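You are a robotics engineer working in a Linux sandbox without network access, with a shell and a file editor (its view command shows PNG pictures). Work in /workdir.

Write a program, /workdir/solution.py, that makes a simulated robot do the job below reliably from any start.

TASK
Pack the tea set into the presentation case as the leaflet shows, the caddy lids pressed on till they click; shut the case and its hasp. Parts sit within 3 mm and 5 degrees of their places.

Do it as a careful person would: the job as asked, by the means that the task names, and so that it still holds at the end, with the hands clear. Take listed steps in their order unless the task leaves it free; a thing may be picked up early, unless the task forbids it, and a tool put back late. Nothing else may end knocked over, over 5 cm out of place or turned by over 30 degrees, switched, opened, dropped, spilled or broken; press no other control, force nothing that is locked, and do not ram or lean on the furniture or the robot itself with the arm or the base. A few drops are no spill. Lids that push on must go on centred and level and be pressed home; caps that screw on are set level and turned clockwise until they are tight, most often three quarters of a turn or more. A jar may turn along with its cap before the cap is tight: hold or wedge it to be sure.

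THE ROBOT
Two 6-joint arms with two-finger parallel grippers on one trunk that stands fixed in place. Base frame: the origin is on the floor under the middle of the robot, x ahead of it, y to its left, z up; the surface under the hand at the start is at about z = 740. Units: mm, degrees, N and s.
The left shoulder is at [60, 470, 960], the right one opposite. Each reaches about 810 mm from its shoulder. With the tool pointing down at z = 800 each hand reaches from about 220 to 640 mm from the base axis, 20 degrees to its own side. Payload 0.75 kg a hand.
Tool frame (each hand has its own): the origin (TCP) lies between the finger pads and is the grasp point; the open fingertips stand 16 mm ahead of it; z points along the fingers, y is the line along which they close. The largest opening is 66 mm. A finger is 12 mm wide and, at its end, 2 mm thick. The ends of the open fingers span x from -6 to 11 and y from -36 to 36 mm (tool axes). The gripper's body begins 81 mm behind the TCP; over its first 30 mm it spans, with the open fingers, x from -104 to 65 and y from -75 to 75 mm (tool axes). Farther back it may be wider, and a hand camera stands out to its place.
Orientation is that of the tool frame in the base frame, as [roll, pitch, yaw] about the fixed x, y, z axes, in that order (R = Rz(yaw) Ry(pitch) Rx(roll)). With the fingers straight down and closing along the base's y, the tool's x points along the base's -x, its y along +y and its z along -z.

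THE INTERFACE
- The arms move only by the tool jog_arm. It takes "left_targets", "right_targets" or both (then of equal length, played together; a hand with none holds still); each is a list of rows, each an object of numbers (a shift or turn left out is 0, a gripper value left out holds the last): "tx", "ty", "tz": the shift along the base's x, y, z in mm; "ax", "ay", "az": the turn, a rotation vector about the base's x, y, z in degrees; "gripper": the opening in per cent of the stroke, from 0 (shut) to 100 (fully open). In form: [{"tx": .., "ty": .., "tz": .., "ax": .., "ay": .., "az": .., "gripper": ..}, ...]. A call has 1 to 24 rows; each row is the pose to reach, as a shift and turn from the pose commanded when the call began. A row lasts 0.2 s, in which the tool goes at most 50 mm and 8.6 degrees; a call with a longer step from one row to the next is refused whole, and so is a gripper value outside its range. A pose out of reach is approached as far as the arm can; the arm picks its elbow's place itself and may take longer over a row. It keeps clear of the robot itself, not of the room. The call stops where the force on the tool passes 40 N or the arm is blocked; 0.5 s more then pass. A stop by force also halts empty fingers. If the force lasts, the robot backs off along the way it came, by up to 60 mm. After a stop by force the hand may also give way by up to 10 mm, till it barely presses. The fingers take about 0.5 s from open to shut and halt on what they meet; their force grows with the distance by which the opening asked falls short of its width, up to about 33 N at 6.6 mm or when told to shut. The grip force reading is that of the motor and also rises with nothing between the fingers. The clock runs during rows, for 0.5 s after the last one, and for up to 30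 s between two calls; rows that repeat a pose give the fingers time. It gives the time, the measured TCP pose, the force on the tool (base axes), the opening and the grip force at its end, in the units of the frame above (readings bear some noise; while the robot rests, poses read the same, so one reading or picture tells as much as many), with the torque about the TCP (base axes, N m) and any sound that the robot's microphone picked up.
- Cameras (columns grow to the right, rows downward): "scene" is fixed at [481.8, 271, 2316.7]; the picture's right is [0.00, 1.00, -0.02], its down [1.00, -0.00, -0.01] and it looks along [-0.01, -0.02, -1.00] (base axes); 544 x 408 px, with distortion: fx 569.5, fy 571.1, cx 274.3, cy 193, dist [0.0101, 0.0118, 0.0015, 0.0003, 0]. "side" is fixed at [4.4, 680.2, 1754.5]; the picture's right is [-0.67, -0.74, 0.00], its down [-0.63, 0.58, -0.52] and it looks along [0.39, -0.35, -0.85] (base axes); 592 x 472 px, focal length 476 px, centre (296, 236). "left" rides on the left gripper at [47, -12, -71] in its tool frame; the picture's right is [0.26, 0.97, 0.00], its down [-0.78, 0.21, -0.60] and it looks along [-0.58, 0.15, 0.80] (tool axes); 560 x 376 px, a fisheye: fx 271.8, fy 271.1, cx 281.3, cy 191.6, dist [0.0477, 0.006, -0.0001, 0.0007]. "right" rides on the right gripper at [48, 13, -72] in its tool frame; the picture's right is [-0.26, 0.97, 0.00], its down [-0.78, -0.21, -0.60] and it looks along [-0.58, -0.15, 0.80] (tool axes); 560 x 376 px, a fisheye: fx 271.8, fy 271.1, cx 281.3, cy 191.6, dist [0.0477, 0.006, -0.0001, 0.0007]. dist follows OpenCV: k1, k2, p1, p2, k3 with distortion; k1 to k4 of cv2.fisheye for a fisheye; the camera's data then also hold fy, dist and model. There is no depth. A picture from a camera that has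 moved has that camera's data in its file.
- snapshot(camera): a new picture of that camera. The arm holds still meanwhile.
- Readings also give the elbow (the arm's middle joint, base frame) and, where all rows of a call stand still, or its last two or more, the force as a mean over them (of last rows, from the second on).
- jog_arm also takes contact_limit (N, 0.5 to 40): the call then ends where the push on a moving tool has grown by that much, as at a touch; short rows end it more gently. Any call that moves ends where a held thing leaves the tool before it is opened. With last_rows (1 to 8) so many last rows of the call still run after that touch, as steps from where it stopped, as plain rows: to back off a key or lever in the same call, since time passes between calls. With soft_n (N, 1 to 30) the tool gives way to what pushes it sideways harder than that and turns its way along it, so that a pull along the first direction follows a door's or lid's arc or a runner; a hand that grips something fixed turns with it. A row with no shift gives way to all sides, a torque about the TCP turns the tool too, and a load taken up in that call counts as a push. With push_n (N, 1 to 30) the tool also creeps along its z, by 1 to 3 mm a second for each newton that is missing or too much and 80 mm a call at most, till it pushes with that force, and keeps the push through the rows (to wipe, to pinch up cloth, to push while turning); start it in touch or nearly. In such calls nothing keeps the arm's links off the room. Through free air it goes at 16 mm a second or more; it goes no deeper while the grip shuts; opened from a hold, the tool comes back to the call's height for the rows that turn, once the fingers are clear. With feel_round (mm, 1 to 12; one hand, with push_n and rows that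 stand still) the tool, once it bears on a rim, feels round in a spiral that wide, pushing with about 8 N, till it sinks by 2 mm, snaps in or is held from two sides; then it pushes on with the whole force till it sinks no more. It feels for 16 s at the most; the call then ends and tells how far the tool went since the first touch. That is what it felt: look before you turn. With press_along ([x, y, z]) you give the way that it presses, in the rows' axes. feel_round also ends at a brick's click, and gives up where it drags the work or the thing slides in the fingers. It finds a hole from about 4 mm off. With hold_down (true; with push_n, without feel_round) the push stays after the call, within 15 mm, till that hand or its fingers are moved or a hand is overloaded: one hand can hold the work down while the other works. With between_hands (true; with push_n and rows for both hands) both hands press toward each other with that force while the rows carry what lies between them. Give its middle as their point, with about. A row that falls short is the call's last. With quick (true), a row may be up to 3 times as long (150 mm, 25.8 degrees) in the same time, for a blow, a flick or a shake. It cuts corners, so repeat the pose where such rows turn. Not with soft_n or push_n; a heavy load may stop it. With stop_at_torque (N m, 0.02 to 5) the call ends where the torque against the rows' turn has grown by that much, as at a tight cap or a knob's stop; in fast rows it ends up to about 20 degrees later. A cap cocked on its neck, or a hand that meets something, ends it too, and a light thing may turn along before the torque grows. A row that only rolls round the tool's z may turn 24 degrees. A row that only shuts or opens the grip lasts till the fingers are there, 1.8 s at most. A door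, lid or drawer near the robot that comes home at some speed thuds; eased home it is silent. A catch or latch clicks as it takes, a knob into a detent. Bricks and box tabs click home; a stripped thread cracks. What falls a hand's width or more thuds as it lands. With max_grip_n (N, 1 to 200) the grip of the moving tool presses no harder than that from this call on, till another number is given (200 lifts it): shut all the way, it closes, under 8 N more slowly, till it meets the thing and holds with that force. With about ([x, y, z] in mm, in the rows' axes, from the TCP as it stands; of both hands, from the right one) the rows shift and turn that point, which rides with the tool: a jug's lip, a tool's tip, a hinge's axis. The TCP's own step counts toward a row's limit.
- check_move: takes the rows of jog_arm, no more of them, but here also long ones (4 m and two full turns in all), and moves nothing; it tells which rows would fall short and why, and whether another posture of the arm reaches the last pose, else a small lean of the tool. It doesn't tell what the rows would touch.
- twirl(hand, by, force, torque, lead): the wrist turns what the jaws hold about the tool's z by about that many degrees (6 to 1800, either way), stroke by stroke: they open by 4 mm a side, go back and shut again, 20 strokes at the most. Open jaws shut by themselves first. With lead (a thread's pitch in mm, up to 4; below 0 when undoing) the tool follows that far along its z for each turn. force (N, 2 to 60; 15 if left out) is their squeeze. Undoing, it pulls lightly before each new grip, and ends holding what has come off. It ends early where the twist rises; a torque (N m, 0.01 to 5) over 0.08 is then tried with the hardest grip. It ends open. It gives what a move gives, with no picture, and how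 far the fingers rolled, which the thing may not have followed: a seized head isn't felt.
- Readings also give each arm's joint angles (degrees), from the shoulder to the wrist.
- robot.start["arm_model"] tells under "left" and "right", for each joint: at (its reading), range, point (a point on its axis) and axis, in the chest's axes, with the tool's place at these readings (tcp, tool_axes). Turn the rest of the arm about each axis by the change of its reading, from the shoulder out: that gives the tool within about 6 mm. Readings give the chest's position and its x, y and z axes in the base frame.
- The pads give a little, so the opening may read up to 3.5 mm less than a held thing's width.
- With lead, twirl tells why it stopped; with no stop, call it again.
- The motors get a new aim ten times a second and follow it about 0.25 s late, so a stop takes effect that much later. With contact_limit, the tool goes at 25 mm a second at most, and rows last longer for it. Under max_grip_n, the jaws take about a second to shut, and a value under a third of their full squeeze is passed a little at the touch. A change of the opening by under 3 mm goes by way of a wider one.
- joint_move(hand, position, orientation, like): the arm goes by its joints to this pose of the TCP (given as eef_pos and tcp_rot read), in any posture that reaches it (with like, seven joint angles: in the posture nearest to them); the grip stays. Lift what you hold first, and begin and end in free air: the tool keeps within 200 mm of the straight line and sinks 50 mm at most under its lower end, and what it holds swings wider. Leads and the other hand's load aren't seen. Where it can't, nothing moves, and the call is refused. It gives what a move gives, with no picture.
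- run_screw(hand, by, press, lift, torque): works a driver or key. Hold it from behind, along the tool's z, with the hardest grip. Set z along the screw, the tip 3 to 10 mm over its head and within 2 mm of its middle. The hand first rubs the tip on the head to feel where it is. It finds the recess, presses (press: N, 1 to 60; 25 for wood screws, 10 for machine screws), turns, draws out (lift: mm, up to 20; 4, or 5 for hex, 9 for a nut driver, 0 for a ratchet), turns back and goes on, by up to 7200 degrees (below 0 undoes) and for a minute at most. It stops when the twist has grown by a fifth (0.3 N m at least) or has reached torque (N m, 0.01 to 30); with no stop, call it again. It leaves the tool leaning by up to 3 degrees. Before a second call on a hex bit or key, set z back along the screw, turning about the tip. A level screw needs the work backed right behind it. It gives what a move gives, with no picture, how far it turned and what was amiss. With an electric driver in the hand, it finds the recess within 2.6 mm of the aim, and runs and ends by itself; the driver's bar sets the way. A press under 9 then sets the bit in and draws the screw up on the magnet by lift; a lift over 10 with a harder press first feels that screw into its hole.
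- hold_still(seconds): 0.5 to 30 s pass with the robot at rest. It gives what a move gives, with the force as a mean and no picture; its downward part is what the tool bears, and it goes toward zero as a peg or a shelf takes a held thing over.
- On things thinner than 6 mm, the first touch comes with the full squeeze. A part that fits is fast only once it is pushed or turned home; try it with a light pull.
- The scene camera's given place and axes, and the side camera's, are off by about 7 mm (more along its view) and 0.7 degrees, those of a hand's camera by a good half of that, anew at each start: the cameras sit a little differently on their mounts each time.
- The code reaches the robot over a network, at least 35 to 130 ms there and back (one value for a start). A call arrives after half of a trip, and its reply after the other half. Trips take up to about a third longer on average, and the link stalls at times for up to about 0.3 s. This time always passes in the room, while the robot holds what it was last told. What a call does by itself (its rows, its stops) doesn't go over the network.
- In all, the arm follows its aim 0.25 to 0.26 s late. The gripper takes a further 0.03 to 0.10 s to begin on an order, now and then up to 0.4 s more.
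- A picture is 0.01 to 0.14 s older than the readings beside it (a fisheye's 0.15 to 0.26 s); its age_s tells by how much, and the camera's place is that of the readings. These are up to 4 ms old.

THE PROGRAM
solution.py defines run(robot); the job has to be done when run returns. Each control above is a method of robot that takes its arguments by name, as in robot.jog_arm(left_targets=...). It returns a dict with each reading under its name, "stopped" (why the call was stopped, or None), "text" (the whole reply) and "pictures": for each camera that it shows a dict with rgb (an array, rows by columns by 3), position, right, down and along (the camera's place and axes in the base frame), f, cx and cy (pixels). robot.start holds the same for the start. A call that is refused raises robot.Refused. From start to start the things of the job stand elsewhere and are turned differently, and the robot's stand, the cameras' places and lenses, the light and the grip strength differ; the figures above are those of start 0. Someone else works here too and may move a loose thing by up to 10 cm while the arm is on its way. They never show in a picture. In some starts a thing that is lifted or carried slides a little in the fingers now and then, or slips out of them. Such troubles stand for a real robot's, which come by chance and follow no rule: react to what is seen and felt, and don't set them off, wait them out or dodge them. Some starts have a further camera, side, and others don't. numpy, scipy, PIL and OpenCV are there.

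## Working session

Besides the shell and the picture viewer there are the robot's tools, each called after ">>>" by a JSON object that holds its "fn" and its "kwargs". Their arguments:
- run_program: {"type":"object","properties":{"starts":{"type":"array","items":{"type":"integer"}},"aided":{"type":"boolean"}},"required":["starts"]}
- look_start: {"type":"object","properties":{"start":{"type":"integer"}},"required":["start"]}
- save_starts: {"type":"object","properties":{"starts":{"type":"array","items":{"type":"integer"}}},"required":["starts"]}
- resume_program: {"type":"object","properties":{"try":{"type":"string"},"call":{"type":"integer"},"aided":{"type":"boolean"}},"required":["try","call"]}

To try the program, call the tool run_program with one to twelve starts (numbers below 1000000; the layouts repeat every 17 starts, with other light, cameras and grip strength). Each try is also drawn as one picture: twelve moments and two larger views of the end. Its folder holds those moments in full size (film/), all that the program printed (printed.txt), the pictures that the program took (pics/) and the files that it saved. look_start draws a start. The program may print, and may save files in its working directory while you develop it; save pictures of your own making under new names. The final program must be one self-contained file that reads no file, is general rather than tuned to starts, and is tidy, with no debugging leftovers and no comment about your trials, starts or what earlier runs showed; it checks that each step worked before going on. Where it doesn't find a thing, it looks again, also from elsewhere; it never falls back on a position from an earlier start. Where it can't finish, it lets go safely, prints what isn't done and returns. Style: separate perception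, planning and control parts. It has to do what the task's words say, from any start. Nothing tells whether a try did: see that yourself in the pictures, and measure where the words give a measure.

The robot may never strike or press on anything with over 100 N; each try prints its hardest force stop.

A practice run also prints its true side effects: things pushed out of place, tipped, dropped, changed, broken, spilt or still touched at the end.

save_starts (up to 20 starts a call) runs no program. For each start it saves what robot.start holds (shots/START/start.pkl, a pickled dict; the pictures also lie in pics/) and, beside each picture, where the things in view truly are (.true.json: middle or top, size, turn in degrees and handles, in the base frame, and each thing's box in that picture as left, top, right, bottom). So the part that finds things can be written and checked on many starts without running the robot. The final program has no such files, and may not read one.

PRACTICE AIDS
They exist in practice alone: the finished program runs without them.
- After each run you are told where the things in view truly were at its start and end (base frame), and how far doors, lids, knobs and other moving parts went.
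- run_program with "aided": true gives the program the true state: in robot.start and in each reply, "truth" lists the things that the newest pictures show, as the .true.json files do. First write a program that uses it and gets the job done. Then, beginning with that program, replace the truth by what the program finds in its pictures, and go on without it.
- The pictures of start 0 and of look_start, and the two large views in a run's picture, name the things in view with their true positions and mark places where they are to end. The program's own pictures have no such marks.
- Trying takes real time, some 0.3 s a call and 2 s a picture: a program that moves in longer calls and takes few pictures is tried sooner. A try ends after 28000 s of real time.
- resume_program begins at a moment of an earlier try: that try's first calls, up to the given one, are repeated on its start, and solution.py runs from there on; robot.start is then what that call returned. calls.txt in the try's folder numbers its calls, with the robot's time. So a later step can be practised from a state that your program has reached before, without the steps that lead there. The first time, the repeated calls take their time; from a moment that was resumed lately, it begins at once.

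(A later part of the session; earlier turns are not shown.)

```bash
cd /workdir && cat src/c_colour.py src/d_edges.py src/e_shapes.py
```

```text
# ======================================================================
# Perception: materials, told apart by their tint (log of red and of blue over green)
# ======================================================================

DARK, TABLE, GREY, BOARD, LINING, BAMBOO, BROWN, RED, RUST, GREEN, OLIVE, NAVY, CLOTH = range(13)

TINT_STREAKS = [
    (TABLE, (-0.22, -0.06), (-0.14, -0.04)), (GREY, (-0.04, 0.0), (0.04, -0.10)),
    (GREY, (-0.03, 0.0), (-0.03, 0.14)), (BOARD, (0.13, -0.25), (0.215, -0.37)),
    (LINING, (0.16, -0.52), (0.36, -1.30)), (BAMBOO, (0.24, -0.46), (0.37, -0.70)),
    (BROWN, (0.26, -0.16), (0.42, -0.52)), (BROWN, (0.42, -0.52), (0.54, -0.90)),
    (RED, (0.50, -0.02), (1.40, -0.08)), (RUST, (0.65, -0.38), (1.20, -0.42)),
    (GREEN, (-0.38, -0.24), (-0.95, -0.47)), (OLIVE, (-0.12, -0.52), (-0.60, -0.54)),
    (NAVY, (-0.07, 0.33), (-0.22, 0.65)), (CLOTH, (-0.27, 0.44), (-0.55, 0.70))]
TINT_STEP, TINT_SPAN = 0.01, 1.6


def material_table():
    axis = np.arange(-TINT_SPAN, TINT_SPAN, TINT_STEP) + TINT_STEP / 2
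    tints = np.stack(np.meshgrid(axis, axis, indexing='ij'), -1)
    distances = []
    for _, a, b in TINT_STREAKS:
        a, b = vec(*a), vec(*b)
        along = np.clip((tints - a) @ (b - a) / norm(b - a) ** 2, 0, 1)
        distances.append(np.linalg.norm(tints - a - along[..., None] * (b - a), axis=-1))
    return np.array([streak[0] for streak in TINT_STREAKS], np.uint8)[np.argmin(distances, 0)]


MATERIAL_OF_TINT = material_table()


def tint_cells(image):
    level = np.log(cv2.GaussianBlur(image, (0, 0), 0.5) + 3)
    cells = (level[..., [0, 2]] - level[..., [1]] + TINT_SPAN) / TINT_STEP
    return np.clip(cells, 0, len(MATERIAL_OF_TINT) - 1).astype(int)


def materials(image):
    cells = tint_cells(image)
    return np.where(image.max(2) < 16, DARK, MATERIAL_OF_TINT[cells[..., 0], cells[..., 1]]).astype(np.uint8)


def among(labels, kinds):
    table = np.zeros(256, bool)
    table[list(kinds)] = True
    return table[labels]


def white_balance(picture):
    """Gains that give the table top and the wooden boards their known tints."""
    image = np.asarray(picture['rgb'])[..., :3].astype(np.float32)
    cells = tint_cells(image)[image.max(2) > 45]
    counts = np.zeros(MATERIAL_OF_TINT.shape)
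    np.add.at(counts, (cells[:, 0], cells[:, 1]), 1)
    counts = cv2.GaussianBlur(counts, (0, 0), 1.5)
    span = 18

    def around(tint):
        i, j = (round((t + TINT_SPAN) / TINT_STEP) for t in tint)
        return counts[i - span:i + span + 1, j - span:j + span + 1]

    both = around((-0.17, -0.05)) * (around((0.17, -0.32)) + 0.1 * around((0.18, -0.6)))
    i, j = np.unravel_index(both.argmax(), both.shape)
    return np.exp(-vec(i - span + 0.5, 0, j - span + 0.5) * TINT_STEP)
# ======================================================================
# Perception: fitting the edges of a known shape to a picture
# ======================================================================

BRIGHTER = vec(0.4, 0.4, 0.2)
YELLOWER = vec(0.5, 0.5, -1.0)
BLUER = vec(-0.3, -0.7, 1.0)
REDDER = vec(1.0, -0.6, -0.4)
ANY_CHANGE = vec(0.0, 0.0, 0.0)
MIRROR = 1 << 15
CLOSE = 1.5  # pixels per millimetre from which an edge counts without its materials


class Edges:
    """Samples on a shape's edges: place, direction, outward side and how the colour changes outward.

    Where inside is not 0, its bits name the materials that have to end at the edge; a MIRROR may show any colour.
    """

    def __init__(self, point, tangent, outward, change, inside=0):
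        self.point = np.atleast_2d(point)
        self.tangent, self.outward, self.change = (
            np.broadcast_to(a, self.point.shape) for a in (tangent, outward, change))
        self.inside = np.broadcast_to(inside, len(self.point))

    def __len__(self):
        return len(self.point)

    def fields(self):
        return self.point, self.tangent, self.outward, self.change, self.inside

    def __getitem__(self, keep):
        return Edges(*(field[keep] for field in self.fields()))

    def placed(self, T):
        R = T[:3, :3].T
        return Edges(apply(T, self.point), self.tangent @ R, self.outward @ R, self.change, self.inside)

    @staticmethod
    def join(pieces):
        return Edges(*map(np.concatenate, zip(*(piece.fields() for piece in pieces))))

    @staticmethod
    def line(a, b, outward, change, count, inside=0):
        a, b = np.asarray(a, float), np.asarray(b, float)
        t = (np.arange(count)[:, None] + 0.5) / count
        return Edges(a + t * (b - a), unit(b - a), np.asarray(outward, float), change, inside)

    @staticmethod
    def circle(centre, radius, change, count=36):
        a = (np.arange(count) + 0.5) * 2 * np.pi / count
        radial = np.c_[np.cos(a), np.sin(a), 0 * a]
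        return Edges(centre + radius * radial, np.c_[-np.sin(a), np.cos(a), 0 * a], radial, change)


def bits(*kinds):
    return sum(1 << kind for kind in kinds)


def strength(step, change):
    """How much of the expected change a step in colour has; where any change will do, tint counts most."""
    unsigned = np.sqrt(np.maximum(3.0 * np.sum(step ** 2, -1) - 8.0 * step.mean(-1) ** 2, 0.0))
    return np.where(change.any(-1), np.sum(step * change, -1), unsigned)


def sample(image, pixels, border=0, method=cv2.INTER_LINEAR):
    shape = pixels.shape[:-1]
    flat = np.ascontiguousarray(pixels, np.float32).reshape(-1, 2)
    rows = -(-len(flat) // 1024) or 1
    padded = np.zeros((rows * 1024, 2), np.float32)
    padded[:len(flat)] = flat
    out = cv2.remap(image, padded.reshape(rows, 1024, 2), None, method, borderValue=(border,) * 4)
    return out.reshape((rows * 1024,) + image.shape[2:])[:len(flat)].reshape(shape + image.shape[2:])


class View:
    """A picture with its lens, the camera's pose and the pixels that show the robot's own fingers."""

    def __init__(self, picture, T=None, gains=(1.0, 1.0, 1.0)):
        self.lens = Lens(picture)
        self.raw = np.asarray(picture['rgb'])[..., :3]
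        self.hidden = np.zeros(self.raw.shape[:2], np.uint8)
        if self.lens.fisheye:
            black = (cv2.blur(self.raw.max(2), (3, 3)) < 4).astype(np.uint8)
            rows, columns = np.indices(black.shape)
            black[np.hypot(columns - self.lens.c[0], rows - self.lens.c[1]) < 0.5 * self.lens.width] = 0
            self.hidden = cv2.dilate(black, np.ones((13, 13), np.uint8))
        self.place(camera_pose(picture) if T is None else T)
        self.image = cv2.GaussianBlur(self.raw.astype(np.float32), (0, 0), 0.6) * np.float32(gains)
        self.labels = materials(self.image)

    def place(self, T):
        self.T, self.to_camera, self.eye = T, inverse(T), T[:3, 3]

    def project(self, points):
        return self.lens.project(apply(self.to_camera, points))

    def rays(self, pixels):
        return self.lens.rays(pixels) @ self.T[:3, :3].T

    def on_level(self, pixels, height):
        d = self.rays(pixels)
        return self.eye + d * ((height - self.eye[2]) / np.minimum(d[..., 2], -1e-3))[..., None]

    def shows(self, points):
        return sample(self.hidden, self.project(points), 1, cv2.INTER_NEAREST) == 0

    def scale_at(self, point):
        """Pixels per millimetre."""
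        return self.lens.f[0] / max(norm(point - self.eye), 1.0)

    def trace(self, edges):
        """Pixels of the edge samples and their outward normals in the picture."""
        p = edges.point
        uv, along, out = self.project(np.stack([p, p + 0.1 * edges.tangent, p + 0.1 * edges.outward]))
        t = unit(along - uv)
        n = np.c_[-t[:, 1], t[:, 0]]
        return uv, n * np.where(np.sum((out - uv) * n, 1) < 0, -1.0, 1.0)[:, None]

    def holds(self, pixels, inside):
        """Whether the pixels show one of the materials whose bits are set."""
        return (inside >> sample(self.labels, pixels, DARK, cv2.INTER_NEAREST)) & 1

    def match(self, edges, reach, hidden):
        """Finds the best step in colour within reach (pixels) of each sample, across the edge."""
        uv, n = self.trace(edges)
        visible = sample(hidden, uv, 1, cv2.INTER_NEAREST) == 0
        edges, uv, n = edges[visible], uv[visible], n[visible]
        t = np.c_[n[:, 1], -n[:, 0]]
        step = 0.5 if reach < 4 else 1.0
        s = np.arange(-math.ceil(reach / step) - 2, math.ceil(reach / step) + 3) * step
        line = uv[:, None] + n[:, None] * s[:, None]
        profile = sample(self.image, line + t[:, None] * vec(-0.8, 0.8)[:, None, None, None]).mean(0)
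        slope = (profile[:, 2:] - profile[:, :-2]) / (2 * step)
        d = strength(slope, edges.change[:, None])
        line, s, middle = line[:, 2:-2], s[2:-2], d[:, 1:-1]
        peak = (middle >= d[:, 2:]) & (middle > d[:, :-2]) & (middle > 2.0)
        peak &= sample(hidden, line, 1, cv2.INTER_NEAREST) == 0
        merit = peak * np.sqrt(np.abs(middle)) * np.exp(-0.7 * (s / reach) ** 2)
        if edges.inside.any():
            within, beyond = self.holds(line + n[:, None] * vec(-2.2, 2.6)[:, None, None, None], edges.inside[:, None])
            bounds = ((within | (edges.inside >= MIRROR)[:, None]) > beyond) | (edges.inside == 0)[:, None]
            merit *= np.where(bounds, 1.0, 0.5 * (self.scale_at(edges.point.mean(0)) > CLOSE))
        i, k = np.arange(len(uv)), merit.argmax(1)
        bend = np.minimum(d[i, k] - 2 * d[i, k + 1] + d[i, k + 2], -1e-6)
        offset = s[k] + step * np.clip(0.5 * (d[i, k] - d[i, k + 2]) / bend, -0.5, 0.5)
        return Matches(visible, uv + n * offset[:, None], n, merit[i, k] > 0)


class Matches:
    """Which samples of some edges are visible, and for these, where the picture has its edge."""

    def __init__(self, visible, pixel, normal, found):
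        self.visible, self.pixel, self.normal, self.found = visible, pixel, normal, found

    def misses(self, view, points):
        return np.sum((view.project(points) - self.pixel) * self.normal, -1)

    def normal_equations(self, view, points, pivot, width):
        """Robust least squares for a shift and a turn (radians) about the pivot; also how many samples agree."""
        points = points[self.visible]
        miss = self.misses(view, points + np.vstack([np.zeros(3), 0.05 * np.eye(3)])[:, None])
        slide = (miss[1:] - miss[0]).T / 0.05
        J = np.c_[slide, np.cross(points - pivot, slide)]
        weight = self.found / (1 + (miss[0] / (1.5 * width)) ** 2) ** 2 / (2.0 * width) ** 2
        leeway = np.maximum(0.9, 0.5 * view.lens.f[0] / np.linalg.norm(points - view.eye, axis=1))
        agreeing = np.sum(self.found * np.exp(-0.5 * (miss[0] / leeway) ** 2))
        return J.T @ (J * weight[:, None]), -J.T @ (weight * miss[0]), agreeing


class Fit:
    """A shape's pose, and how many of its visible edge samples agree with it."""

    def __init__(self, T, agreeing, visible):
        self.T, self.agreeing, self.visible = T, agreeing, visible
        self.support = agreeing / (visible + 6.0)


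def spread(*sigmas):
    """Information matrix of independent errors."""
    return np.diag(1.0 / np.square(np.array(sigmas, float)))


def refine(outline, sights, T, prior, reaches, centre=None):
    """Moves a shape's pose T till its edges lie on those in the pictures.

    sights are (view, hidden pixels); outline(eye) gives the edges that show from the eye, in the shape's frame.
    prior is the information on the pose's shift and turn (base axes) from centre, which is T if left out.
    """
    centre = T if centre is None else centre
    units = np.r_[np.ones(3), np.radians(np.ones(3))]
    for reach in reaches:
        width = max(0.45, 0.22 * reach)
        shapes = [outline(apply(inverse(T), view.eye)) for view, _ in sights]
        found = [view.match(edges.placed(T), reach, hidden) for (view, hidden), edges in zip(sights, shapes)]
        for _ in range(2):
            sums = [matches.normal_equations(view, apply(T, edges.point), T[:3, 3], width)
                    for (view, _), edges, matches in zip(sights, shapes, found)]
            information, pull, agreeing = (sum(terms) for terms in zip(*sums))
            information, pull = information * np.outer(units, units), pull * units
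            T = moved(T, np.linalg.solve(information + prior, pull + prior @ difference(centre, T)))
    return Fit(T, agreeing, sum(matches.visible.sum() for matches in found))

# ======================================================================
# Shapes: the case, the boards and the hand
# ======================================================================

TABLE_Z = 740.0
BOARD_HALF, BOARD_THICK = vec(165.0, 130.0), 8.0

# The case's frame lies on the table under its middle: x from the teapot to the caddies, y toward the hinge.
CASE_HALF, CASE_INNER, CASE_TOP, INSERT_TOP = vec(163.0, 103.0), vec(155.8, 95.8), 44.0, 39.8
WELLS = {'teapot': (-89.0, 51.8, 31.6, 31.0), 'pitcher': (12.2, 51.8, 27.5, 28.0),
         'red caddy': (73.2, 51.8, 22.2, 28.0), 'green caddy': (125.3, 51.8, 22.2, 28.0),
         'saucer 1': (-111.0, -25.3, 29.4, 8.0), 'saucer 2': (-37.0, -25.3, 29.4, 8.0),
         'saucer 3': (37.0, -25.3, 29.4, 8.0), 'saucer 4': (111.0, -25.3, 29.4, 8.0)}
TEAPOT_SLOT, TEAPOT_SLOT_HALF = (-149.0, -33.0), 8.3
SCOOP_SLOT_HALF, SCOOP_SLOT, SCOOP_SLOT_DEPTH = 56.4, (-92.0, -63.0), 6.0
HINGE, LID_OPEN, LID_DEPTH, LID_HOLLOW = vec(0.0, 106.0, 45.0), 100.0, 45.0, 35.0
HASP_HINGE, HASP_LENGTH, HASP_HALF = vec(0.0, -105.0, 56.0), 41.0, 11.0


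def box_points(low, high, steps=1):
    """Corners of a box, with further points along its edges."""
    t = np.linspace(0, 1, steps + 1)
    grid = np.stack(np.meshgrid(t, t, t, indexing='ij'), -1).reshape(-1, 3)
    return low + grid[np.sum((grid == 0) | (grid == 1), 1) >= 2] * (np.asarray(high) - low)


def box_distance(points, low, high):
    d = np.maximum(low - points, points - high)
    return np.linalg.norm(np.maximum(d, 0.0), axis=-1) + np.minimum(d.max(-1), 0.0)


def crosses_box(T, box, eyes, points, margin=0.0):
    """For each eye and point, whether the line between them runs through the box."""
    a, b = apply(inverse(T), eyes)[..., None, :], apply(inverse(T), points)
    d = b - a + 1e-9
    first, second = (box[0] - margin - a) / d, (box[1] + margin - a) / d
    enter, leave = np.minimum(first, second).max(-1), np.maximum(first, second).min(-1)
    return (enter < leave) & (leave > 0) & (enter < 1)


CASE_BOX = (vec(-CASE_HALF[0], -CASE_HALF[1], 0.0), vec(*CASE_HALF, CASE_TOP))
LID_BOX = (vec(-CASE_HALF[0], -CASE_HALF[1], CASE_TOP), vec(*CASE_HALF, CASE_TOP + LID_DEPTH))
HASP_BOX = (HASP_HINGE - vec(HASP_HALF, HASP_LENGTH, 5.0), HASP_HINGE + vec(HASP_HALF, 0.0, 3.0))


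def case_distance(points):
    hollow = box_distance(points, vec(*-CASE_INNER, INSERT_TOP), vec(*CASE_INNER, 200.0))
    return np.maximum(box_distance(points, *CASE_BOX), -hollow)


def lid_distance(points):
    hollow = box_distance(points, vec(*-CASE_INNER, -200.0), vec(*CASE_INNER, CASE_TOP + LID_HOLLOW))
    return np.minimum(np.maximum(box_distance(points, *LID_BOX), -hollow), box_distance(points, *HASP_BOX))


def board_distance(points):
    return box_distance(points, vec(*-BOARD_HALF, -20.0), vec(*BOARD_HALF, BOARD_THICK))


def lid_pose(angle):
    """Takes points of the shut lid, in the case's frame, to their places with the lid open by that angle."""
    return turned_about(pose(), HINGE, turn([-angle, 0.0, 0.0]))


def case_outline(eye):
    """The edges of the case's lower half that show from the eye."""
    pieces = []

    def line(a, b, outward, change, count):
        pieces.append(Edges.line(a, b, outward, change, count))

    for axis in (0, 1):
        for sign in (1, -1):
            n = np.eye(3)[axis] * sign
            half = np.eye(3)[1 - axis] * (CASE_INNER[1 - axis] - 6)
            inner, outer = n * CASE_INNER[axis], n * CASE_HALF[axis]
            lining = inner + UP * (INSERT_TOP if eye @ n < CASE_INNER[axis] else CASE_TOP)
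            line(lining - half, lining + half, n, -YELLOWER, 24)
            if axis == 0 or sign < 0:
                outline = outer + UP * (CASE_TOP if eye @ n < CASE_HALF[axis] else 0.0)
                line(outline - half, outline + half, n, -BLUER, 24)
    for name, (x, y, radius, depth) in WELLS.items():
        centre = vec(x, y, INSERT_TOP)
        rim = Edges.circle(centre, radius, BRIGHTER, 28)
        whole = (np.abs(rim.outward[:, 1]) > 0.35) | (name != 'teapot')
        facing = np.sum((eye - rim.point) * rim.outward, 1) < 0
        pieces.append(rim[whole & (facing | (depth > 12))])
    y = WELLS['teapot'][1]
    for x, inward in zip(TEAPOT_SLOT, (1, -1)):
        line(vec(x, y - 5, INSERT_TOP), vec(x, y + 5, INSERT_TOP), vec(-inward, 0, 0), BRIGHTER, 3)
        for sign in (1, -1):
            a = vec(x + 2 * inward, y + sign * TEAPOT_SLOT_HALF, INSERT_TOP)
            line(a, a + vec(20 * inward, 0, 0), vec(0, sign, 0), BRIGHTER, 4)
    return Edges.join(pieces)


def board_outline(eye):
    pieces = []
    for axis in (0, 1):
        for sign in (1, -1):
            n = np.eye(3)[axis] * sign
            half = np.eye(3)[1 - axis] * (BOARD_HALF[1 - axis] - 4)
            middle = n * BOARD_HALF[axis] + UP * (BOARD_THICK if eye @ n < BOARD_HALF[axis] else 0.0)
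            pieces.append(Edges.line(middle - half, middle + half, n, -YELLOWER, 30))
    return Edges.join(pieces)


# Corners of a finger as its camera sees it, in tool axes, with y counted outward from the pad's face.
FINGER_FAR_TIP, FINGER_NEAR_TIP, FINGER_OUTER_TIP = vec(-1.2, 0.05, 15.9), vec(6.1, 0.1, 15.9), vec(8.6, 2.35, 15.9)
FINGER_FAR_ROOT, FINGER_OUTER_ROOT = vec(-19.3, 5.0, -35.0), vec(14.8, 15.0, -14.0)
FINGER_SILHOUETTE = np.array([FINGER_FAR_TIP, FINGER_NEAR_TIP, FINGER_OUTER_TIP, (16.0, 17.5, -20.0),
                              (16.0, 34.0, -24.0), (20.0, 42.0, -36.0), (20.0, 60.0, -70.0),
                              (0.0, 60.0, -110.0), (-40.0, 0.0, -110.0), (-30.0, 2.0, -62.0), FINGER_FAR_ROOT])

# Sections of a finger (z, least and most x, inner and outer y), and boxes of the hand's body.
FINGER_SECTIONS = np.array([(16, -1.2, 8.6, 0, 2.4), (8, -4.5, 10, 0.3, 5), (0, -7.5, 11, 0.5, 8), (-10, -12, 13.5, 1, 12),
                            (-21, -17.5, 16, 2, 16), (-33, -24, 19, 3, 20), (-46, -31, 22, 4, 25), (-64, -23, 17, 4, 25)])
HAND_BOXES = [((-22, -77, -97), (18, 77, -74), 7), ((-120, -24, -138), (-66, 24, -95), 2),
              ((18, -25, -90), (60, 25, -70), 2), ((-45, -25, -135), (12, 25, -97), 1)]
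HAND_BOUNDS = (-125, -80, -240), (65, 80, 20)
PAD_X = 3.0


def on_finger(points, sign, gap):
    return points * vec(1, sign, 1) + vec(0, sign * gap / 2, 0)


def finger_outline(gap):
    pieces = []
    for sign in (1, -1):
        for a, b, begin, end, outward, count in (
                (FINGER_FAR_TIP, FINGER_FAR_ROOT, 0.08, 0.9, (-1, -sign, 0), 24),
                (FINGER_FAR_TIP, FINGER_NEAR_TIP, 0.15, 0.85, (0, -sign, 1), 8),
                (FINGER_OUTER_TIP, FINGER_OUTER_ROOT, 0.06, 1.2, (1, sign, 0), 20)):
            a, b = on_finger(a, sign, gap), on_finger(b, sign, gap)
            pieces.append(Edges.line(a + begin * (b - a), a + end * (b - a), outward, BRIGHTER, count))
    return Edges.join(pieces)


def hand_balls(gap):
    """Points on the hand with the room (mm) that each needs."""
    finger = np.array([(x, y, z, 0.06 * (16 - z)) for z, low, high, inner, outer in FINGER_SECTIONS
                       for x, y in ((low, inner), (high, inner), (low, outer), (high, outer))])
    balls = [np.c_[on_finger(finger[:, :3], sign, gap), finger[:, 3]] for sign in (1, -1)]
    for low, high, steps in HAND_BOXES:
        balls.append([(x, y, z, 7.0) for x in np.linspace(low[0], high[0], 2 + (steps == 2))
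                      for y in np.linspace(low[1], high[1], steps + 1) for z in (low[2], high[2])])
    return np.vstack(balls + [[(-8, 0, -150, 48), (0, 0, -200, 48)]])
```

```bash
cd /workdir && cat src/e_turned.py src/g_calibration.py src/h_eyes.py
```

```text
# ======================================================================
# Shapes: the parts of the tea set. A part's frame lies in the middle of its foot, z along its axis.
# ======================================================================

CHINA, STEEL, WOOD, KNOB = bits(GREY), bits(GREY, DARK) | MIRROR, bits(BROWN), bits(NAVY, CLOTH)
RED_PAINT, GREEN_PAINT = bits(RED, RUST, BROWN), bits(GREEN, OLIVE)


class Turned:
    """A round part.

    profile: (radius, height, materials from there up) of its outside; rings: (radius, height, change of colour, kind)
    of further edges; tilts: how it can come to rest; grip: (height, depth in the fingers) at which it is held;
    holds: (shift along x, azimuth) of the ways to hold it.
    """
    round, holds = True, [(0.0, azimuth) for azimuth in range(0, 360, 15)]

    def __init__(self, name, profile, rings, tilts, grip):
        self.name, self.rings, self.tilts, self.grip = name, rings, tilts, grip
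        self.profile = np.array([row[:2] for row in profile], float)
        self.skins = np.array([row[2] for row in profile])
        self.radius, self.height = self.profile.max(0)
        self.span = self.radius
        self.width = 2 * float(self.radius_at(grip[0]))
        self.middle = vec(0, 0, self.height / 2)
        a = (np.arange(36) + 0.5) * 2 * np.pi / 36
        self.radial = np.c_[np.cos(a), np.sin(a), 0 * a]
        self.body = (self.profile[:, None, :1] * self.radial[::2] + self.profile[:, None, 1:] * UP).reshape(-1, 3)
        self.hulls, self.core = [self.body], self

    def radius_at(self, heights):
        return np.interp(heights, self.profile[:, 1], self.profile[:, 0], left=0.0, right=0.0)

    def distance(self, points):
        h = points[..., 2]
        side = np.hypot(points[..., 0], points[..., 1]) - np.interp(h, self.profile[:, 1], self.profile[:, 0])
        end = np.maximum(-h, h - self.height)
        return np.hypot(np.maximum(side, 0), np.maximum(end, 0)) + np.minimum(np.maximum(side, end), 0)

    def pierced(self, eye, points, front_only):
        """Whether the lines of sight to the points run through the part."""
        d = unit(points - eye)
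        level = (self.profile[:, 1] - points[:, 2:]) / np.where(np.abs(d[:, 2:]) < 1e-3, 1e-3, d[:, 2:])
        nearest = -np.sum(points[:, :2] * d[:, :2], 1) / (np.sum(d[:, :2] ** 2, 1) + 1e-9)
        t = np.c_[level, nearest[:, None] * vec(0.15, 0.5, 1.0)]
        q = points[:, None] + t[..., None] * d[:, None]
        limit = np.c_[np.broadcast_to(self.profile[:, 0], level.shape), self.radius_at(q[:, -3:, 2])]
        inside = np.hypot(q[..., 0], q[..., 1]) < limit - 0.06
        return np.any(inside & (t < -0.3) if front_only else inside, 1)

    def silhouette(self, eye):
        r, h = self.profile.T
        count = len(self.radial)
        radial = np.tile(self.radial, (len(r), 1))
        points = np.repeat(r, count)[:, None] * radial + np.repeat(h, count)[:, None] * UP
        pieces = [Edges(points, np.c_[-radial[:, 1], radial[:, 0], radial[:, 2]], radial, ANY_CHANGE,
                        np.repeat(self.skins | np.roll(self.skins, 1) * (h > 0), count))
                  [(np.repeat(r, count) > 16.8) | (np.arange(len(points)) % 2 == 0)]]
        away, toward = math.hypot(eye[0], eye[1]) + 1e-6, math.atan2(eye[1], eye[0])
        for k in np.flatnonzero(np.diff(h) > 2.5):
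            cosine = (r[k] + (eye[2] - h[k]) * (r[k + 1] - r[k]) / (h[k + 1] - h[k])) / away
            for sign in (1, -1) if abs(cosine) < 1 else ():
                out = bearing(math.degrees(toward + sign * math.acos(cosine)))
                a, b = r[k] * out + h[k] * UP, r[k + 1] * out + h[k + 1] * UP
                seen = math.sqrt(max(norm(b - a) ** 2 - float((b - a) @ unit(a - eye)) ** 2, 0.0))
                if seen > 2.1:
                    pieces.append(Edges.line(a, b, out, ANY_CHANGE, round(seen / 4), self.skins[k]))
        edges = Edges.join(pieces)
        edges = edges[~self.pierced(eye, edges.point, False)]
        outward = unit(np.cross(edges.tangent, edges.point - eye))
        from_axis = edges.point - UP * np.clip(edges.point[:, 2:], 1.0, self.height - 1.0)
        sign = np.sign(np.sum(outward * from_axis, 1))
        return Edges(edges.point, edges.tangent, outward * sign[:, None], ANY_CHANGE, edges.inside)

    def outline(self, eye):
        pieces = [self.silhouette(eye)]
        for radius, height, change, kind in self.rings:
            ring = Edges.circle(height * UP, radius, change, 28)
            if kind == 'mouth':
                opening = ring.point + (eye - ring.point) * (self.height - height) / max(eye[2] - height, 1e-3)
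                clear = np.hypot(opening[:, 0], opening[:, 1]) < self.profile[-1, 0] - 1.5
                pieces.append(ring[clear & (eye[2] > height + 15)])
            elif kind == 'knob':
                pieces.append(ball_edges(eye, height * UP, radius, change))
            else:
                facing = np.sum(ring.outward * unit(eye - ring.point), 1) > 0.25
                keep = facing & ~self.pierced(eye, ring.point, True) & ((eye[2] > height + 15) | (kind == 'band'))
                pieces.append(Edges(ring.point, ring.tangent, -UP, change)[keep])
        return Edges.join(pieces)


def ball_edges(eye, centre, radius, change):
    """The outline of a ball on a lid, as far as the lid does not hide it."""
    edges = Edges.circle(np.zeros(3), radius, change, 12).placed(pose(centre, turn_onto(UP, unit(eye - centre))))
    return edges[(edges.point[:, 2] > centre[2] - 0.6 * radius) & (eye[2] > centre[2])]


class Teapot(Turned):
    """A round body with a spout toward -x and a handle toward +x; these are (x, height, radius) along their middles."""
    round, holds = False, [(0.0, end + azimuth) for end in (0, 180) for azimuth in range(-30, 31, 15)]
    TUBES = (np.array([(-32, 19.5, 5.4), (-41, 23, 5.0), (-46, 33, 4.3), (-49, 41, 3.9), (-55, 46.5, 3.6)]),
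             np.array([(29, 38.5, 3.2), (38, 40, 3.2), (46, 35, 3.2), (48.6, 27, 3.2), (46, 19, 3.2), (39, 15, 3.2),
                       (32, 14, 3.2)]))
    TUBE_BOX = (vec(-58.0, -5.5, 11.0), vec(52.0, 5.5, 49.0))

    def __init__(self, *args):
        super().__init__(*args)
        self.hulls, self.span, self.core = [self.body, box_points(*self.TUBE_BOX)], 58.0, Turned(*args)

    def distance(self, points):
        return np.minimum(super().distance(points), box_distance(points, *self.TUBE_BOX))

    def tubes(self, eye):
        pieces = []
        for tube in self.TUBES:
            knots = np.insert(tube, 1, 0.0, 1)
            samples = np.concatenate([knots[:-1] + t * np.diff(knots, axis=0) for t in (0.25, 0.75)])
            along = np.tile(unit(np.diff(knots[:, :3], axis=0)), (2, 1))
            across = unit(np.cross(along, samples[:, :3] - eye))
            pieces += [Edges(samples[:, :3] + side * samples[:, 3:], along, side, ANY_CHANGE, CHINA)
                       for side in (across, -across)]
        tubes = Edges.join(pieces)
        return tubes[~self.pierced(eye, tubes.point, False)]

    def outline(self, eye):
        return Edges.join([super().outline(eye), self.tubes(eye)])


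class Scoop:
    """A trough along x, open at both ends."""
    name, round, tilts, grip = 'scoop', False, (0,), (7.0, 12.0)
    holds = [(x, azimuth) for x in (0.0, -8.0, 8.0, -16.0, 16.0) for azimuth in (0, 180)]
    half_length, radius, inner, height, foot = 55.0, 12.8, 10.3, 10.0, 6.0
    width, span, middle = 2 * radius, 56.0, vec(0, 0, height / 2)

    def __init__(self):
        self.box = vec(-self.half_length, -self.radius, 0.0), vec(self.half_length, self.radius, self.height)
        self.body = np.array([(x, sign * y, z) for x in np.linspace(-1, 1, 23) * self.half_length for sign in (1, -1)
                              for y, z in ((self.foot, 0.0), (11.0, 3.5), (self.radius, self.height))])
        self.hulls, self.core = [self.body], self

    def distance(self, points):
        return box_distance(points, *self.box)

    def outline(self, eye):
        pieces = []
        for sign in (1, -1):
            for y, change in ((self.radius, -BRIGHTER), (self.inner, BRIGHTER)):
                end = vec(self.half_length - 3, sign * y, self.height)
                pieces.append(Edges.line(end * vec(-1, 1, 1), end, vec(0, sign, 0), change, 16))
            end = vec(sign * self.half_length, self.foot, 2.0)
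            pieces.append(Edges.line(end * vec(1, -1, 1), end, vec(sign, 0, 0), ANY_CHANGE, 6))
        return Edges.join(pieces)


def caddy(name, paint, change):
    return Turned(name, [(20.8, 0, paint | MIRROR), (21.0, 44, paint | MIRROR), (19.5, 44.1, STEEL), (19.3, 56.5, STEEL), (18.2, 58, STEEL)],
                  [(18.4, 58, ANY_CHANGE, 'rim'), (21.0, 43.4, change, 'band')], (0, 90), (37.0, 8.0))


def caddy_lid(name, paint):
    return Turned(name, [(21.2, 0, paint), (21.4, 13.1, paint), (20.7, 14, paint)],
                  [(21.0, 13.6, ANY_CHANGE, 'rim')], (0,), (7.5, 11.0))


TEAPOT = Teapot('teapot', [(r, h, CHINA) for r, h in ((20, 0), (26.7, 7), (29.8, 14), (30, 22), (30, 30), (28.9, 38),
                                                       (23, 44), (23, 50))],
                [(19.5, 50, BRIGHTER, 'mouth'), (23, 50, ANY_CHANGE, 'rim')], (0,), (32.0, 12.0))
PITCHER = Turned('pitcher', [(r, h, CHINA) for r, h in ((17.7, 0), (17.7, 3), (25.6, 10.9), (25.8, 49), (25.8, 50))],
                 [(22.8, 50, BRIGHTER, 'mouth'), (25.9, 49.6, ANY_CHANGE, 'rim')], (0, 90, 180), (38.0, 8.0))
INFUSER = Turned('infuser', [(r, h, STEEL) for r, h in ((16, 0), (17, 31), (22.8, 31.1), (23, 33))],
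                 [(15.7, 33, BRIGHTER, 'mouth'), (23, 33, ANY_CHANGE, 'rim')], (0, 80, 180), (32.0, 11.0))
SIEVE = Turned('sieve', [(r, h, CHINA) for r, h in ((18, 0), (21.5, 7), (27.2, 12), (28.1, 18), (28, 19))],
               [(25.4, 19, BRIGHTER, 'mouth'), (28, 18.6, ANY_CHANGE, 'rim')], (0, 180), (16.0, 9.0))
POT_LID = Turned('teapot lid', [(14, 0, CHINA), (14, 7, CHINA), (22.7, 7.1, CHINA), (23.1, 8.9, CHINA),
                                (5, 14, KNOB), (6.5, 19.5, KNOB), (4.5, 23.5, KNOB)],
                 [(6.0, 19.0, -BLUER, 'knob')], (0, 38), (19.5, 12.0))
RED_CADDY, GREEN_CADDY = caddy('red caddy', RED_PAINT, REDDER), caddy('green caddy', GREEN_PAINT, vec(-0.6, 1, -0.4))
RED_LID, GREEN_LID = caddy_lid('red lid', RED_PAINT), caddy_lid('green lid', GREEN_PAINT)
SAUCER = Turned('saucer', [(27.6, 0, WOOD), (28.1, 13.2, WOOD), (27.9, 13.8, WOOD)],
                [(14.9, 4.8, ANY_CHANGE, 'mouth'), (28, 13.5, ANY_CHANGE, 'rim')], (0,), (10.0, 12.0))
CUP = Turned('cup', [(r, h, CHINA) for r, h in ((12.3, 0), (12.3, 3), (16.5, 7.1), (20.8, 14), (22.9, 23), (25, 33.5),
                                                (24.9, 34))],
             [(23.1, 34, BRIGHTER, 'mouth'), (25, 33.6, ANY_CHANGE, 'rim')], (0, 63, 180), (32.5, 7.0))
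SCOOP = Scoop()

TEA_SET = {TEAPOT: 1, PITCHER: 1, INFUSER: 1, SIEVE: 1, POT_LID: 1, RED_CADDY: 1, GREEN_CADDY: 1, RED_LID: 1,
           GREEN_LID: 1, SAUCER: 4, CUP: 4, SCOOP: 1}


class Part:
    """One thing of the set, at a pose; merit tells how well the pictures bore that out; place is where it is packed."""

    def __init__(self, shape, T, merit=0.0):
        self.shape, self.T, self.merit, self.place = shape, T, merit, None

    @property
    def middle(self):
        return apply(self.T, self.shape.middle)

    @property
    def tilt(self):
        return angle_between(self.T[:3, 2], UP)

    def hulls(self):
        return [apply(self.T, hull) for hull in self.shape.hulls]

# ======================================================================
# Perception: a Kalman filter on the arms' errors, the cameras' mounts and the fixed landmarks
# ======================================================================

def small_poses(steps):
    """Poses of an array of shifts and rotation vectors."""
    T = np.zeros(steps.shape[:-1] + (4, 4))
    T[..., :3, :3] = Rotation.from_rotvec(steps[..., 3:].reshape(-1, 3), degrees=True).as_matrix().reshape(
        steps.shape[:-1] + (3, 3))
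    T[..., :3, 3] = steps[..., :3]
    T[..., 3, 3] = 1.0
    return T


def table_poses(places):
    """Poses on the table of an array of x, y and yaw."""
    zero = np.zeros(places.shape[:-1] + (1,))
    return small_poses(np.concatenate([places[..., :2], zero + TABLE_Z, zero, zero, places[..., 2:]], -1))


class Calibration:
    """Knows where the tools and cameras truly are, and the poses of the case and the boards."""

    JOINT_ERROR = [2.0, 2.0, 2.0, 3.0, 3.0, 3.0]
    SLACK = vec(0.15, 0.15, 0.15, 0.2, 0.2, 0.2)
    SLACK_TRAVEL = 25.0

    def __init__(self, start, linkages):
        self.linkages = linkages
        self.blocks, self.x, self.P = {}, np.zeros(0), np.zeros((0, 0))
        self.base, self.last_angles = {}, {}
        for side in SIDES:
            self.base[side] = inverse(read_pose(start, side)) @ camera_pose(start['pictures'][side])
            self.last_angles[side] = linkages[side].angles(start)
            self._add((side, 'joints'), self.JOINT_ERROR)
            self._add((side, 'sag'), [0.5, 0.5, 0.5, 0.5])
            self._add((side, 'stand'), [1.0, 1.0, 3.0, 0.1, 0.1, 0.1])
            self._add((side, 'slack'), self.SLACK)
            self._add((side, 'mount'), [3.5, 3.5, 3.5, 0.3, 0.3, 0.3])
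        self.base['scene'] = camera_pose(start['pictures']['scene'])
        self._add(('scene', 'mount'), [6.0, 6.0, 12.0, 0.6, 0.6, 0.6])

    def _add(self, name, sigmas):
        n, m = len(self.x), len(sigmas)
        self.blocks[name] = slice(n, n + m)
        self.x = np.r_[self.x, np.zeros(m)]
        self.P = np.pad(self.P, (0, m))
        self.P[n:, n:] = np.diag(np.square(sigmas))

    def _part(self, name, x=None):
        return (self.x if x is None else x)[..., self.blocks[name]]

    def loosen(self, name, sigmas):
        block = self.blocks[name]
        self.P[block, block] += np.diag(np.square(sigmas))

    def set_landmark(self, name, T, sigmas=(25.0, 25.0, 5.0)):
        if name not in self.blocks:
            self._add(name, sigmas)
        block = self.blocks[name]
        self.x[block] = T[0, 3], T[1, 3], heading(T[:3, 0])
        self.P[block], self.P[:, block] = 0.0, 0.0
        self.loosen(name, sigmas)

    def landmark(self, name, x=None):
        return table_poses(self._part(name, x))

    def joint_errors(self, side, angles, x=None):
        errors = self._part((side, 'joints'), x) + self._part((side, 'slack'), x) + 0 * angles
        errors[..., 1:5] += self._part((side, 'sag'), x) * self.linkages[side].loads(angles)[..., 1:5]
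        return errors

    def stand(self, side, x=None):
        shoulder = pose(self.linkages[side].shoulder)
        return shoulder @ small_poses(self._part((side, 'stand'), x)) @ inverse(shoulder)

    def tool(self, side, angles, x=None):
        """The tool's true pose at the angles that the motors read."""
        return self.stand(side, x) @ self.linkages[side].tool(angles + self.joint_errors(side, angles, x))

    def angles_for(self, side, T):
        """The angles that the motors have to read for the tool to be at T, and the reach to spare."""
        true, spare = self.linkages[side].solve(inverse(self.stand(side)) @ T)
        return true - self.joint_errors(side, true - self._part((side, 'joints'))), spare

    def mount(self, name, x=None):
        return self.base[name] @ small_poses(self._part((name, 'mount'), x))

    def seat_camera(self, side, position):
        self.x[self.blocks[side, 'mount']][:3] = apply(inverse(self.base[side]), position)

    def state(self):
        return self.x.copy(), self.P.copy()

    def restore(self, state):
        self.x, self.P = (array.copy() for array in state)

    def forget_slack(self, side, keep):
        block = self.blocks[side, 'slack']
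        self.x[block] *= keep
        self.P[block] *= keep
        self.P[:, block] *= keep
        self.loosen((side, 'slack'), self.SLACK * math.sqrt(1 - keep ** 2))

    def travel(self, side, angles):
        """The part of a joint's error that the model leaves out is forgotten as the arm moves."""
        self.forget_slack(side, 0.9 * math.exp(-norm(angles - self.last_angles[side]) / self.SLACK_TRAVEL))
        self.last_angles[side] = angles

    def _twists(self, place):
        """How a pose, given as a function of the state, shifts at the origin and turns with each state entry."""
        step = 1e-3
        T = place(np.vstack([self.x, self.x + step * np.eye(len(self.x))]))
        D = (T[1:] - T[0]) @ inverse(T[0]) / step
        return np.c_[D[:, :3, 3], D[:, 2, 1], D[:, 0, 2], D[:, 1, 0]].T

    def doubt(self, view, camera, place, points):
        """The largest standard deviation, in pixels, of where the points show."""
        twists = self._twists(place) - self._twists(camera)
        shifts = twists[:3].T[:, None] + np.cross(twists[3:].T[:, None], points)
        J = (view.project(points + 1e-3 * shifts) - view.project(points)) / 1e-3
        return math.sqrt(np.einsum('ipc,ij,jpc->p', J, self.P, J, optimize=True).max())

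    def explain_turn(self, camera, rotvec):
        """The likeliest state in which the camera is turned by so much."""
        J = self._twists(camera)[3:]
        return self.x + self.P @ J.T @ np.linalg.solve(J @ self.P @ J.T, np.radians(rotvec))

    def observe(self, view, camera, shapes, reaches, guess=None):
        """Updates the state from the edges in a view; gives how many of each shape's edges agree, and show.

        camera and each shape's place are functions of the state; shapes are (outline, place, hidden pixels).
        """
        prior, precision = self.x.copy(), np.linalg.inv(self.P)
        if guess is not None:
            self.x = guess
        camera_twists = self._twists(camera)
        twists = [self._twists(place) - camera_twists for _, place, _ in shapes]
        view.place(camera(self.x))
        for reach in reaches:
            width = max(0.45, 0.22 * reach)
            found = []
            for outline, place, hidden in shapes:
                T = place(self.x)
                edges = outline(apply(inverse(T), view.eye))
                found.append((edges.point, view.match(edges.placed(T), reach, hidden)))
            for _ in range(3):
                information, pull, counts = precision.copy(), precision @ (prior - self.x), []
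                for (_, place, _), (points, matches), twist in zip(shapes, found, twists):
                    A, b, agreeing = matches.normal_equations(view, apply(place(self.x), points), np.zeros(3), width)
                    information += twist.T @ A @ twist
                    pull += twist.T @ b
                    counts.append((agreeing, matches.visible.sum()))
                self.x = self.x + np.linalg.solve(information, pull)
                view.place(camera(self.x))
        self.P = np.linalg.inv(information)
        self.P = (self.P + self.P.T) / 2
        return counts

# ======================================================================
# Perception: taking pictures, and keeping the calibration up to date with each
# ======================================================================

def cube_grid(reach, step):
    axis = np.arange(-reach, reach + 1e-6, step)
    return np.stack(np.meshgrid(axis, axis, axis), -1).reshape(-1, 3)


def paint(mask, view, polygon, steps=6):
    corners = np.concatenate([np.linspace(a, b, steps, endpoint=False)
                              for a, b in zip(polygon, np.roll(polygon, -1, 0))])
    cv2.fillPoly(mask, [np.round(np.clip(view.project(corners), -2000, 2000)).astype(np.int32)], 1)


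def paint_hull(mask, view, points):
    pixels = view.project(points[apply(view.to_camera, points)[:, 2] > 5.0])
    if len(pixels) > 2:
        cv2.fillConvexPoly(mask, cv2.convexHull(np.round(np.clip(pixels, -2000, 2000)).astype(np.int32)), 1)


def grown(mask, pixels):
    return cv2.dilate(mask, np.ones((2 * pixels + 1,) * 2, np.uint8))


def finger_mask(view, tool, gap):
    mask = np.zeros_like(view.hidden)
    for sign in (1, -1):
        paint(mask, view, apply(tool, on_finger(FINGER_SILHOUETTE, sign, gap)))
    return grown(mask, 3)


def camera_seat(view, gap):
    """Where a hand's camera sits in the tool's frame, from a view of the fingers that is placed in that frame."""
    shifts = cube_grid(15.0, 1.5)
    edges = finger_outline(gap)[::2]
    brightness = view.image @ np.float32(BRIGHTER)
    pixels, normals = view.project(edges.point + shifts[:, None]), view.trace(edges)[1]
    outer, inner = sample(brightness, pixels + 4 * normals), sample(brightness, pixels - 4 * normals)
    merit = np.mean(np.clip(np.log((outer + 10) / (inner + 10)), -0.5, 0.7) - np.clip(inner - 60, 0, 40) / 60, 1)
    fits = []
    for _ in range(4):
        shift = shifts[merit.argmax()]
        merit[np.linalg.norm(shifts - shift, axis=1) < 4] = -np.inf
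        fits.append(refine(lambda eye: finger_outline(gap), [(view, view.hidden)], pose(shift),
                           spread(4, 4, 4, 0.05, 0.05, 0.05), (6, 4, 3, 2), pose()))
    return view.eye - max(fits, key=lambda fit: fit.agreeing).T[:3, 3]


def rough_turns(view, world):
    """The turns of the camera, about its own axes, that best lay the landmarks on their materials."""
    probes = []
    for name, T in world.landmarks().items():
        edges = world.landmark_outline(name, apply(inverse(T), view.eye))
        sides = [(-10.0, BOARD, True), (10.0, TABLE, True)]
        if name == 'case':
            edges, sides = edges[edges.change[:, 2] > 0.5], [(-8.0, LINING, True), (14.0, LINING, False)]
        probes += [(p, label, there) for offset, label, there in sides
                   for p in apply(T, edges.point + offset * edges.outward)]
    points, labels, there = map(np.array, zip(*probes))
    turns = cube_grid(10.0, 2.0)
    pixels = view.lens.project(apply(view.to_camera, points) @ Rotation.from_rotvec(turns, degrees=True).as_matrix())
    seen = sample(np.where(view.hidden > 0, DARK, view.labels).astype(np.uint8), pixels, DARK, cv2.INTER_NEAREST)
    votes = np.sum(np.where((seen == labels) == there, 1.0, -1.0) * among(seen, (TABLE, BOARD, LINING, NAVY)), 1)
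    for _ in range(4):
        best = turns[votes.argmax()]
        votes[np.linalg.norm(turns - best, axis=1) < 3.0] = -np.inf
        yield best
```

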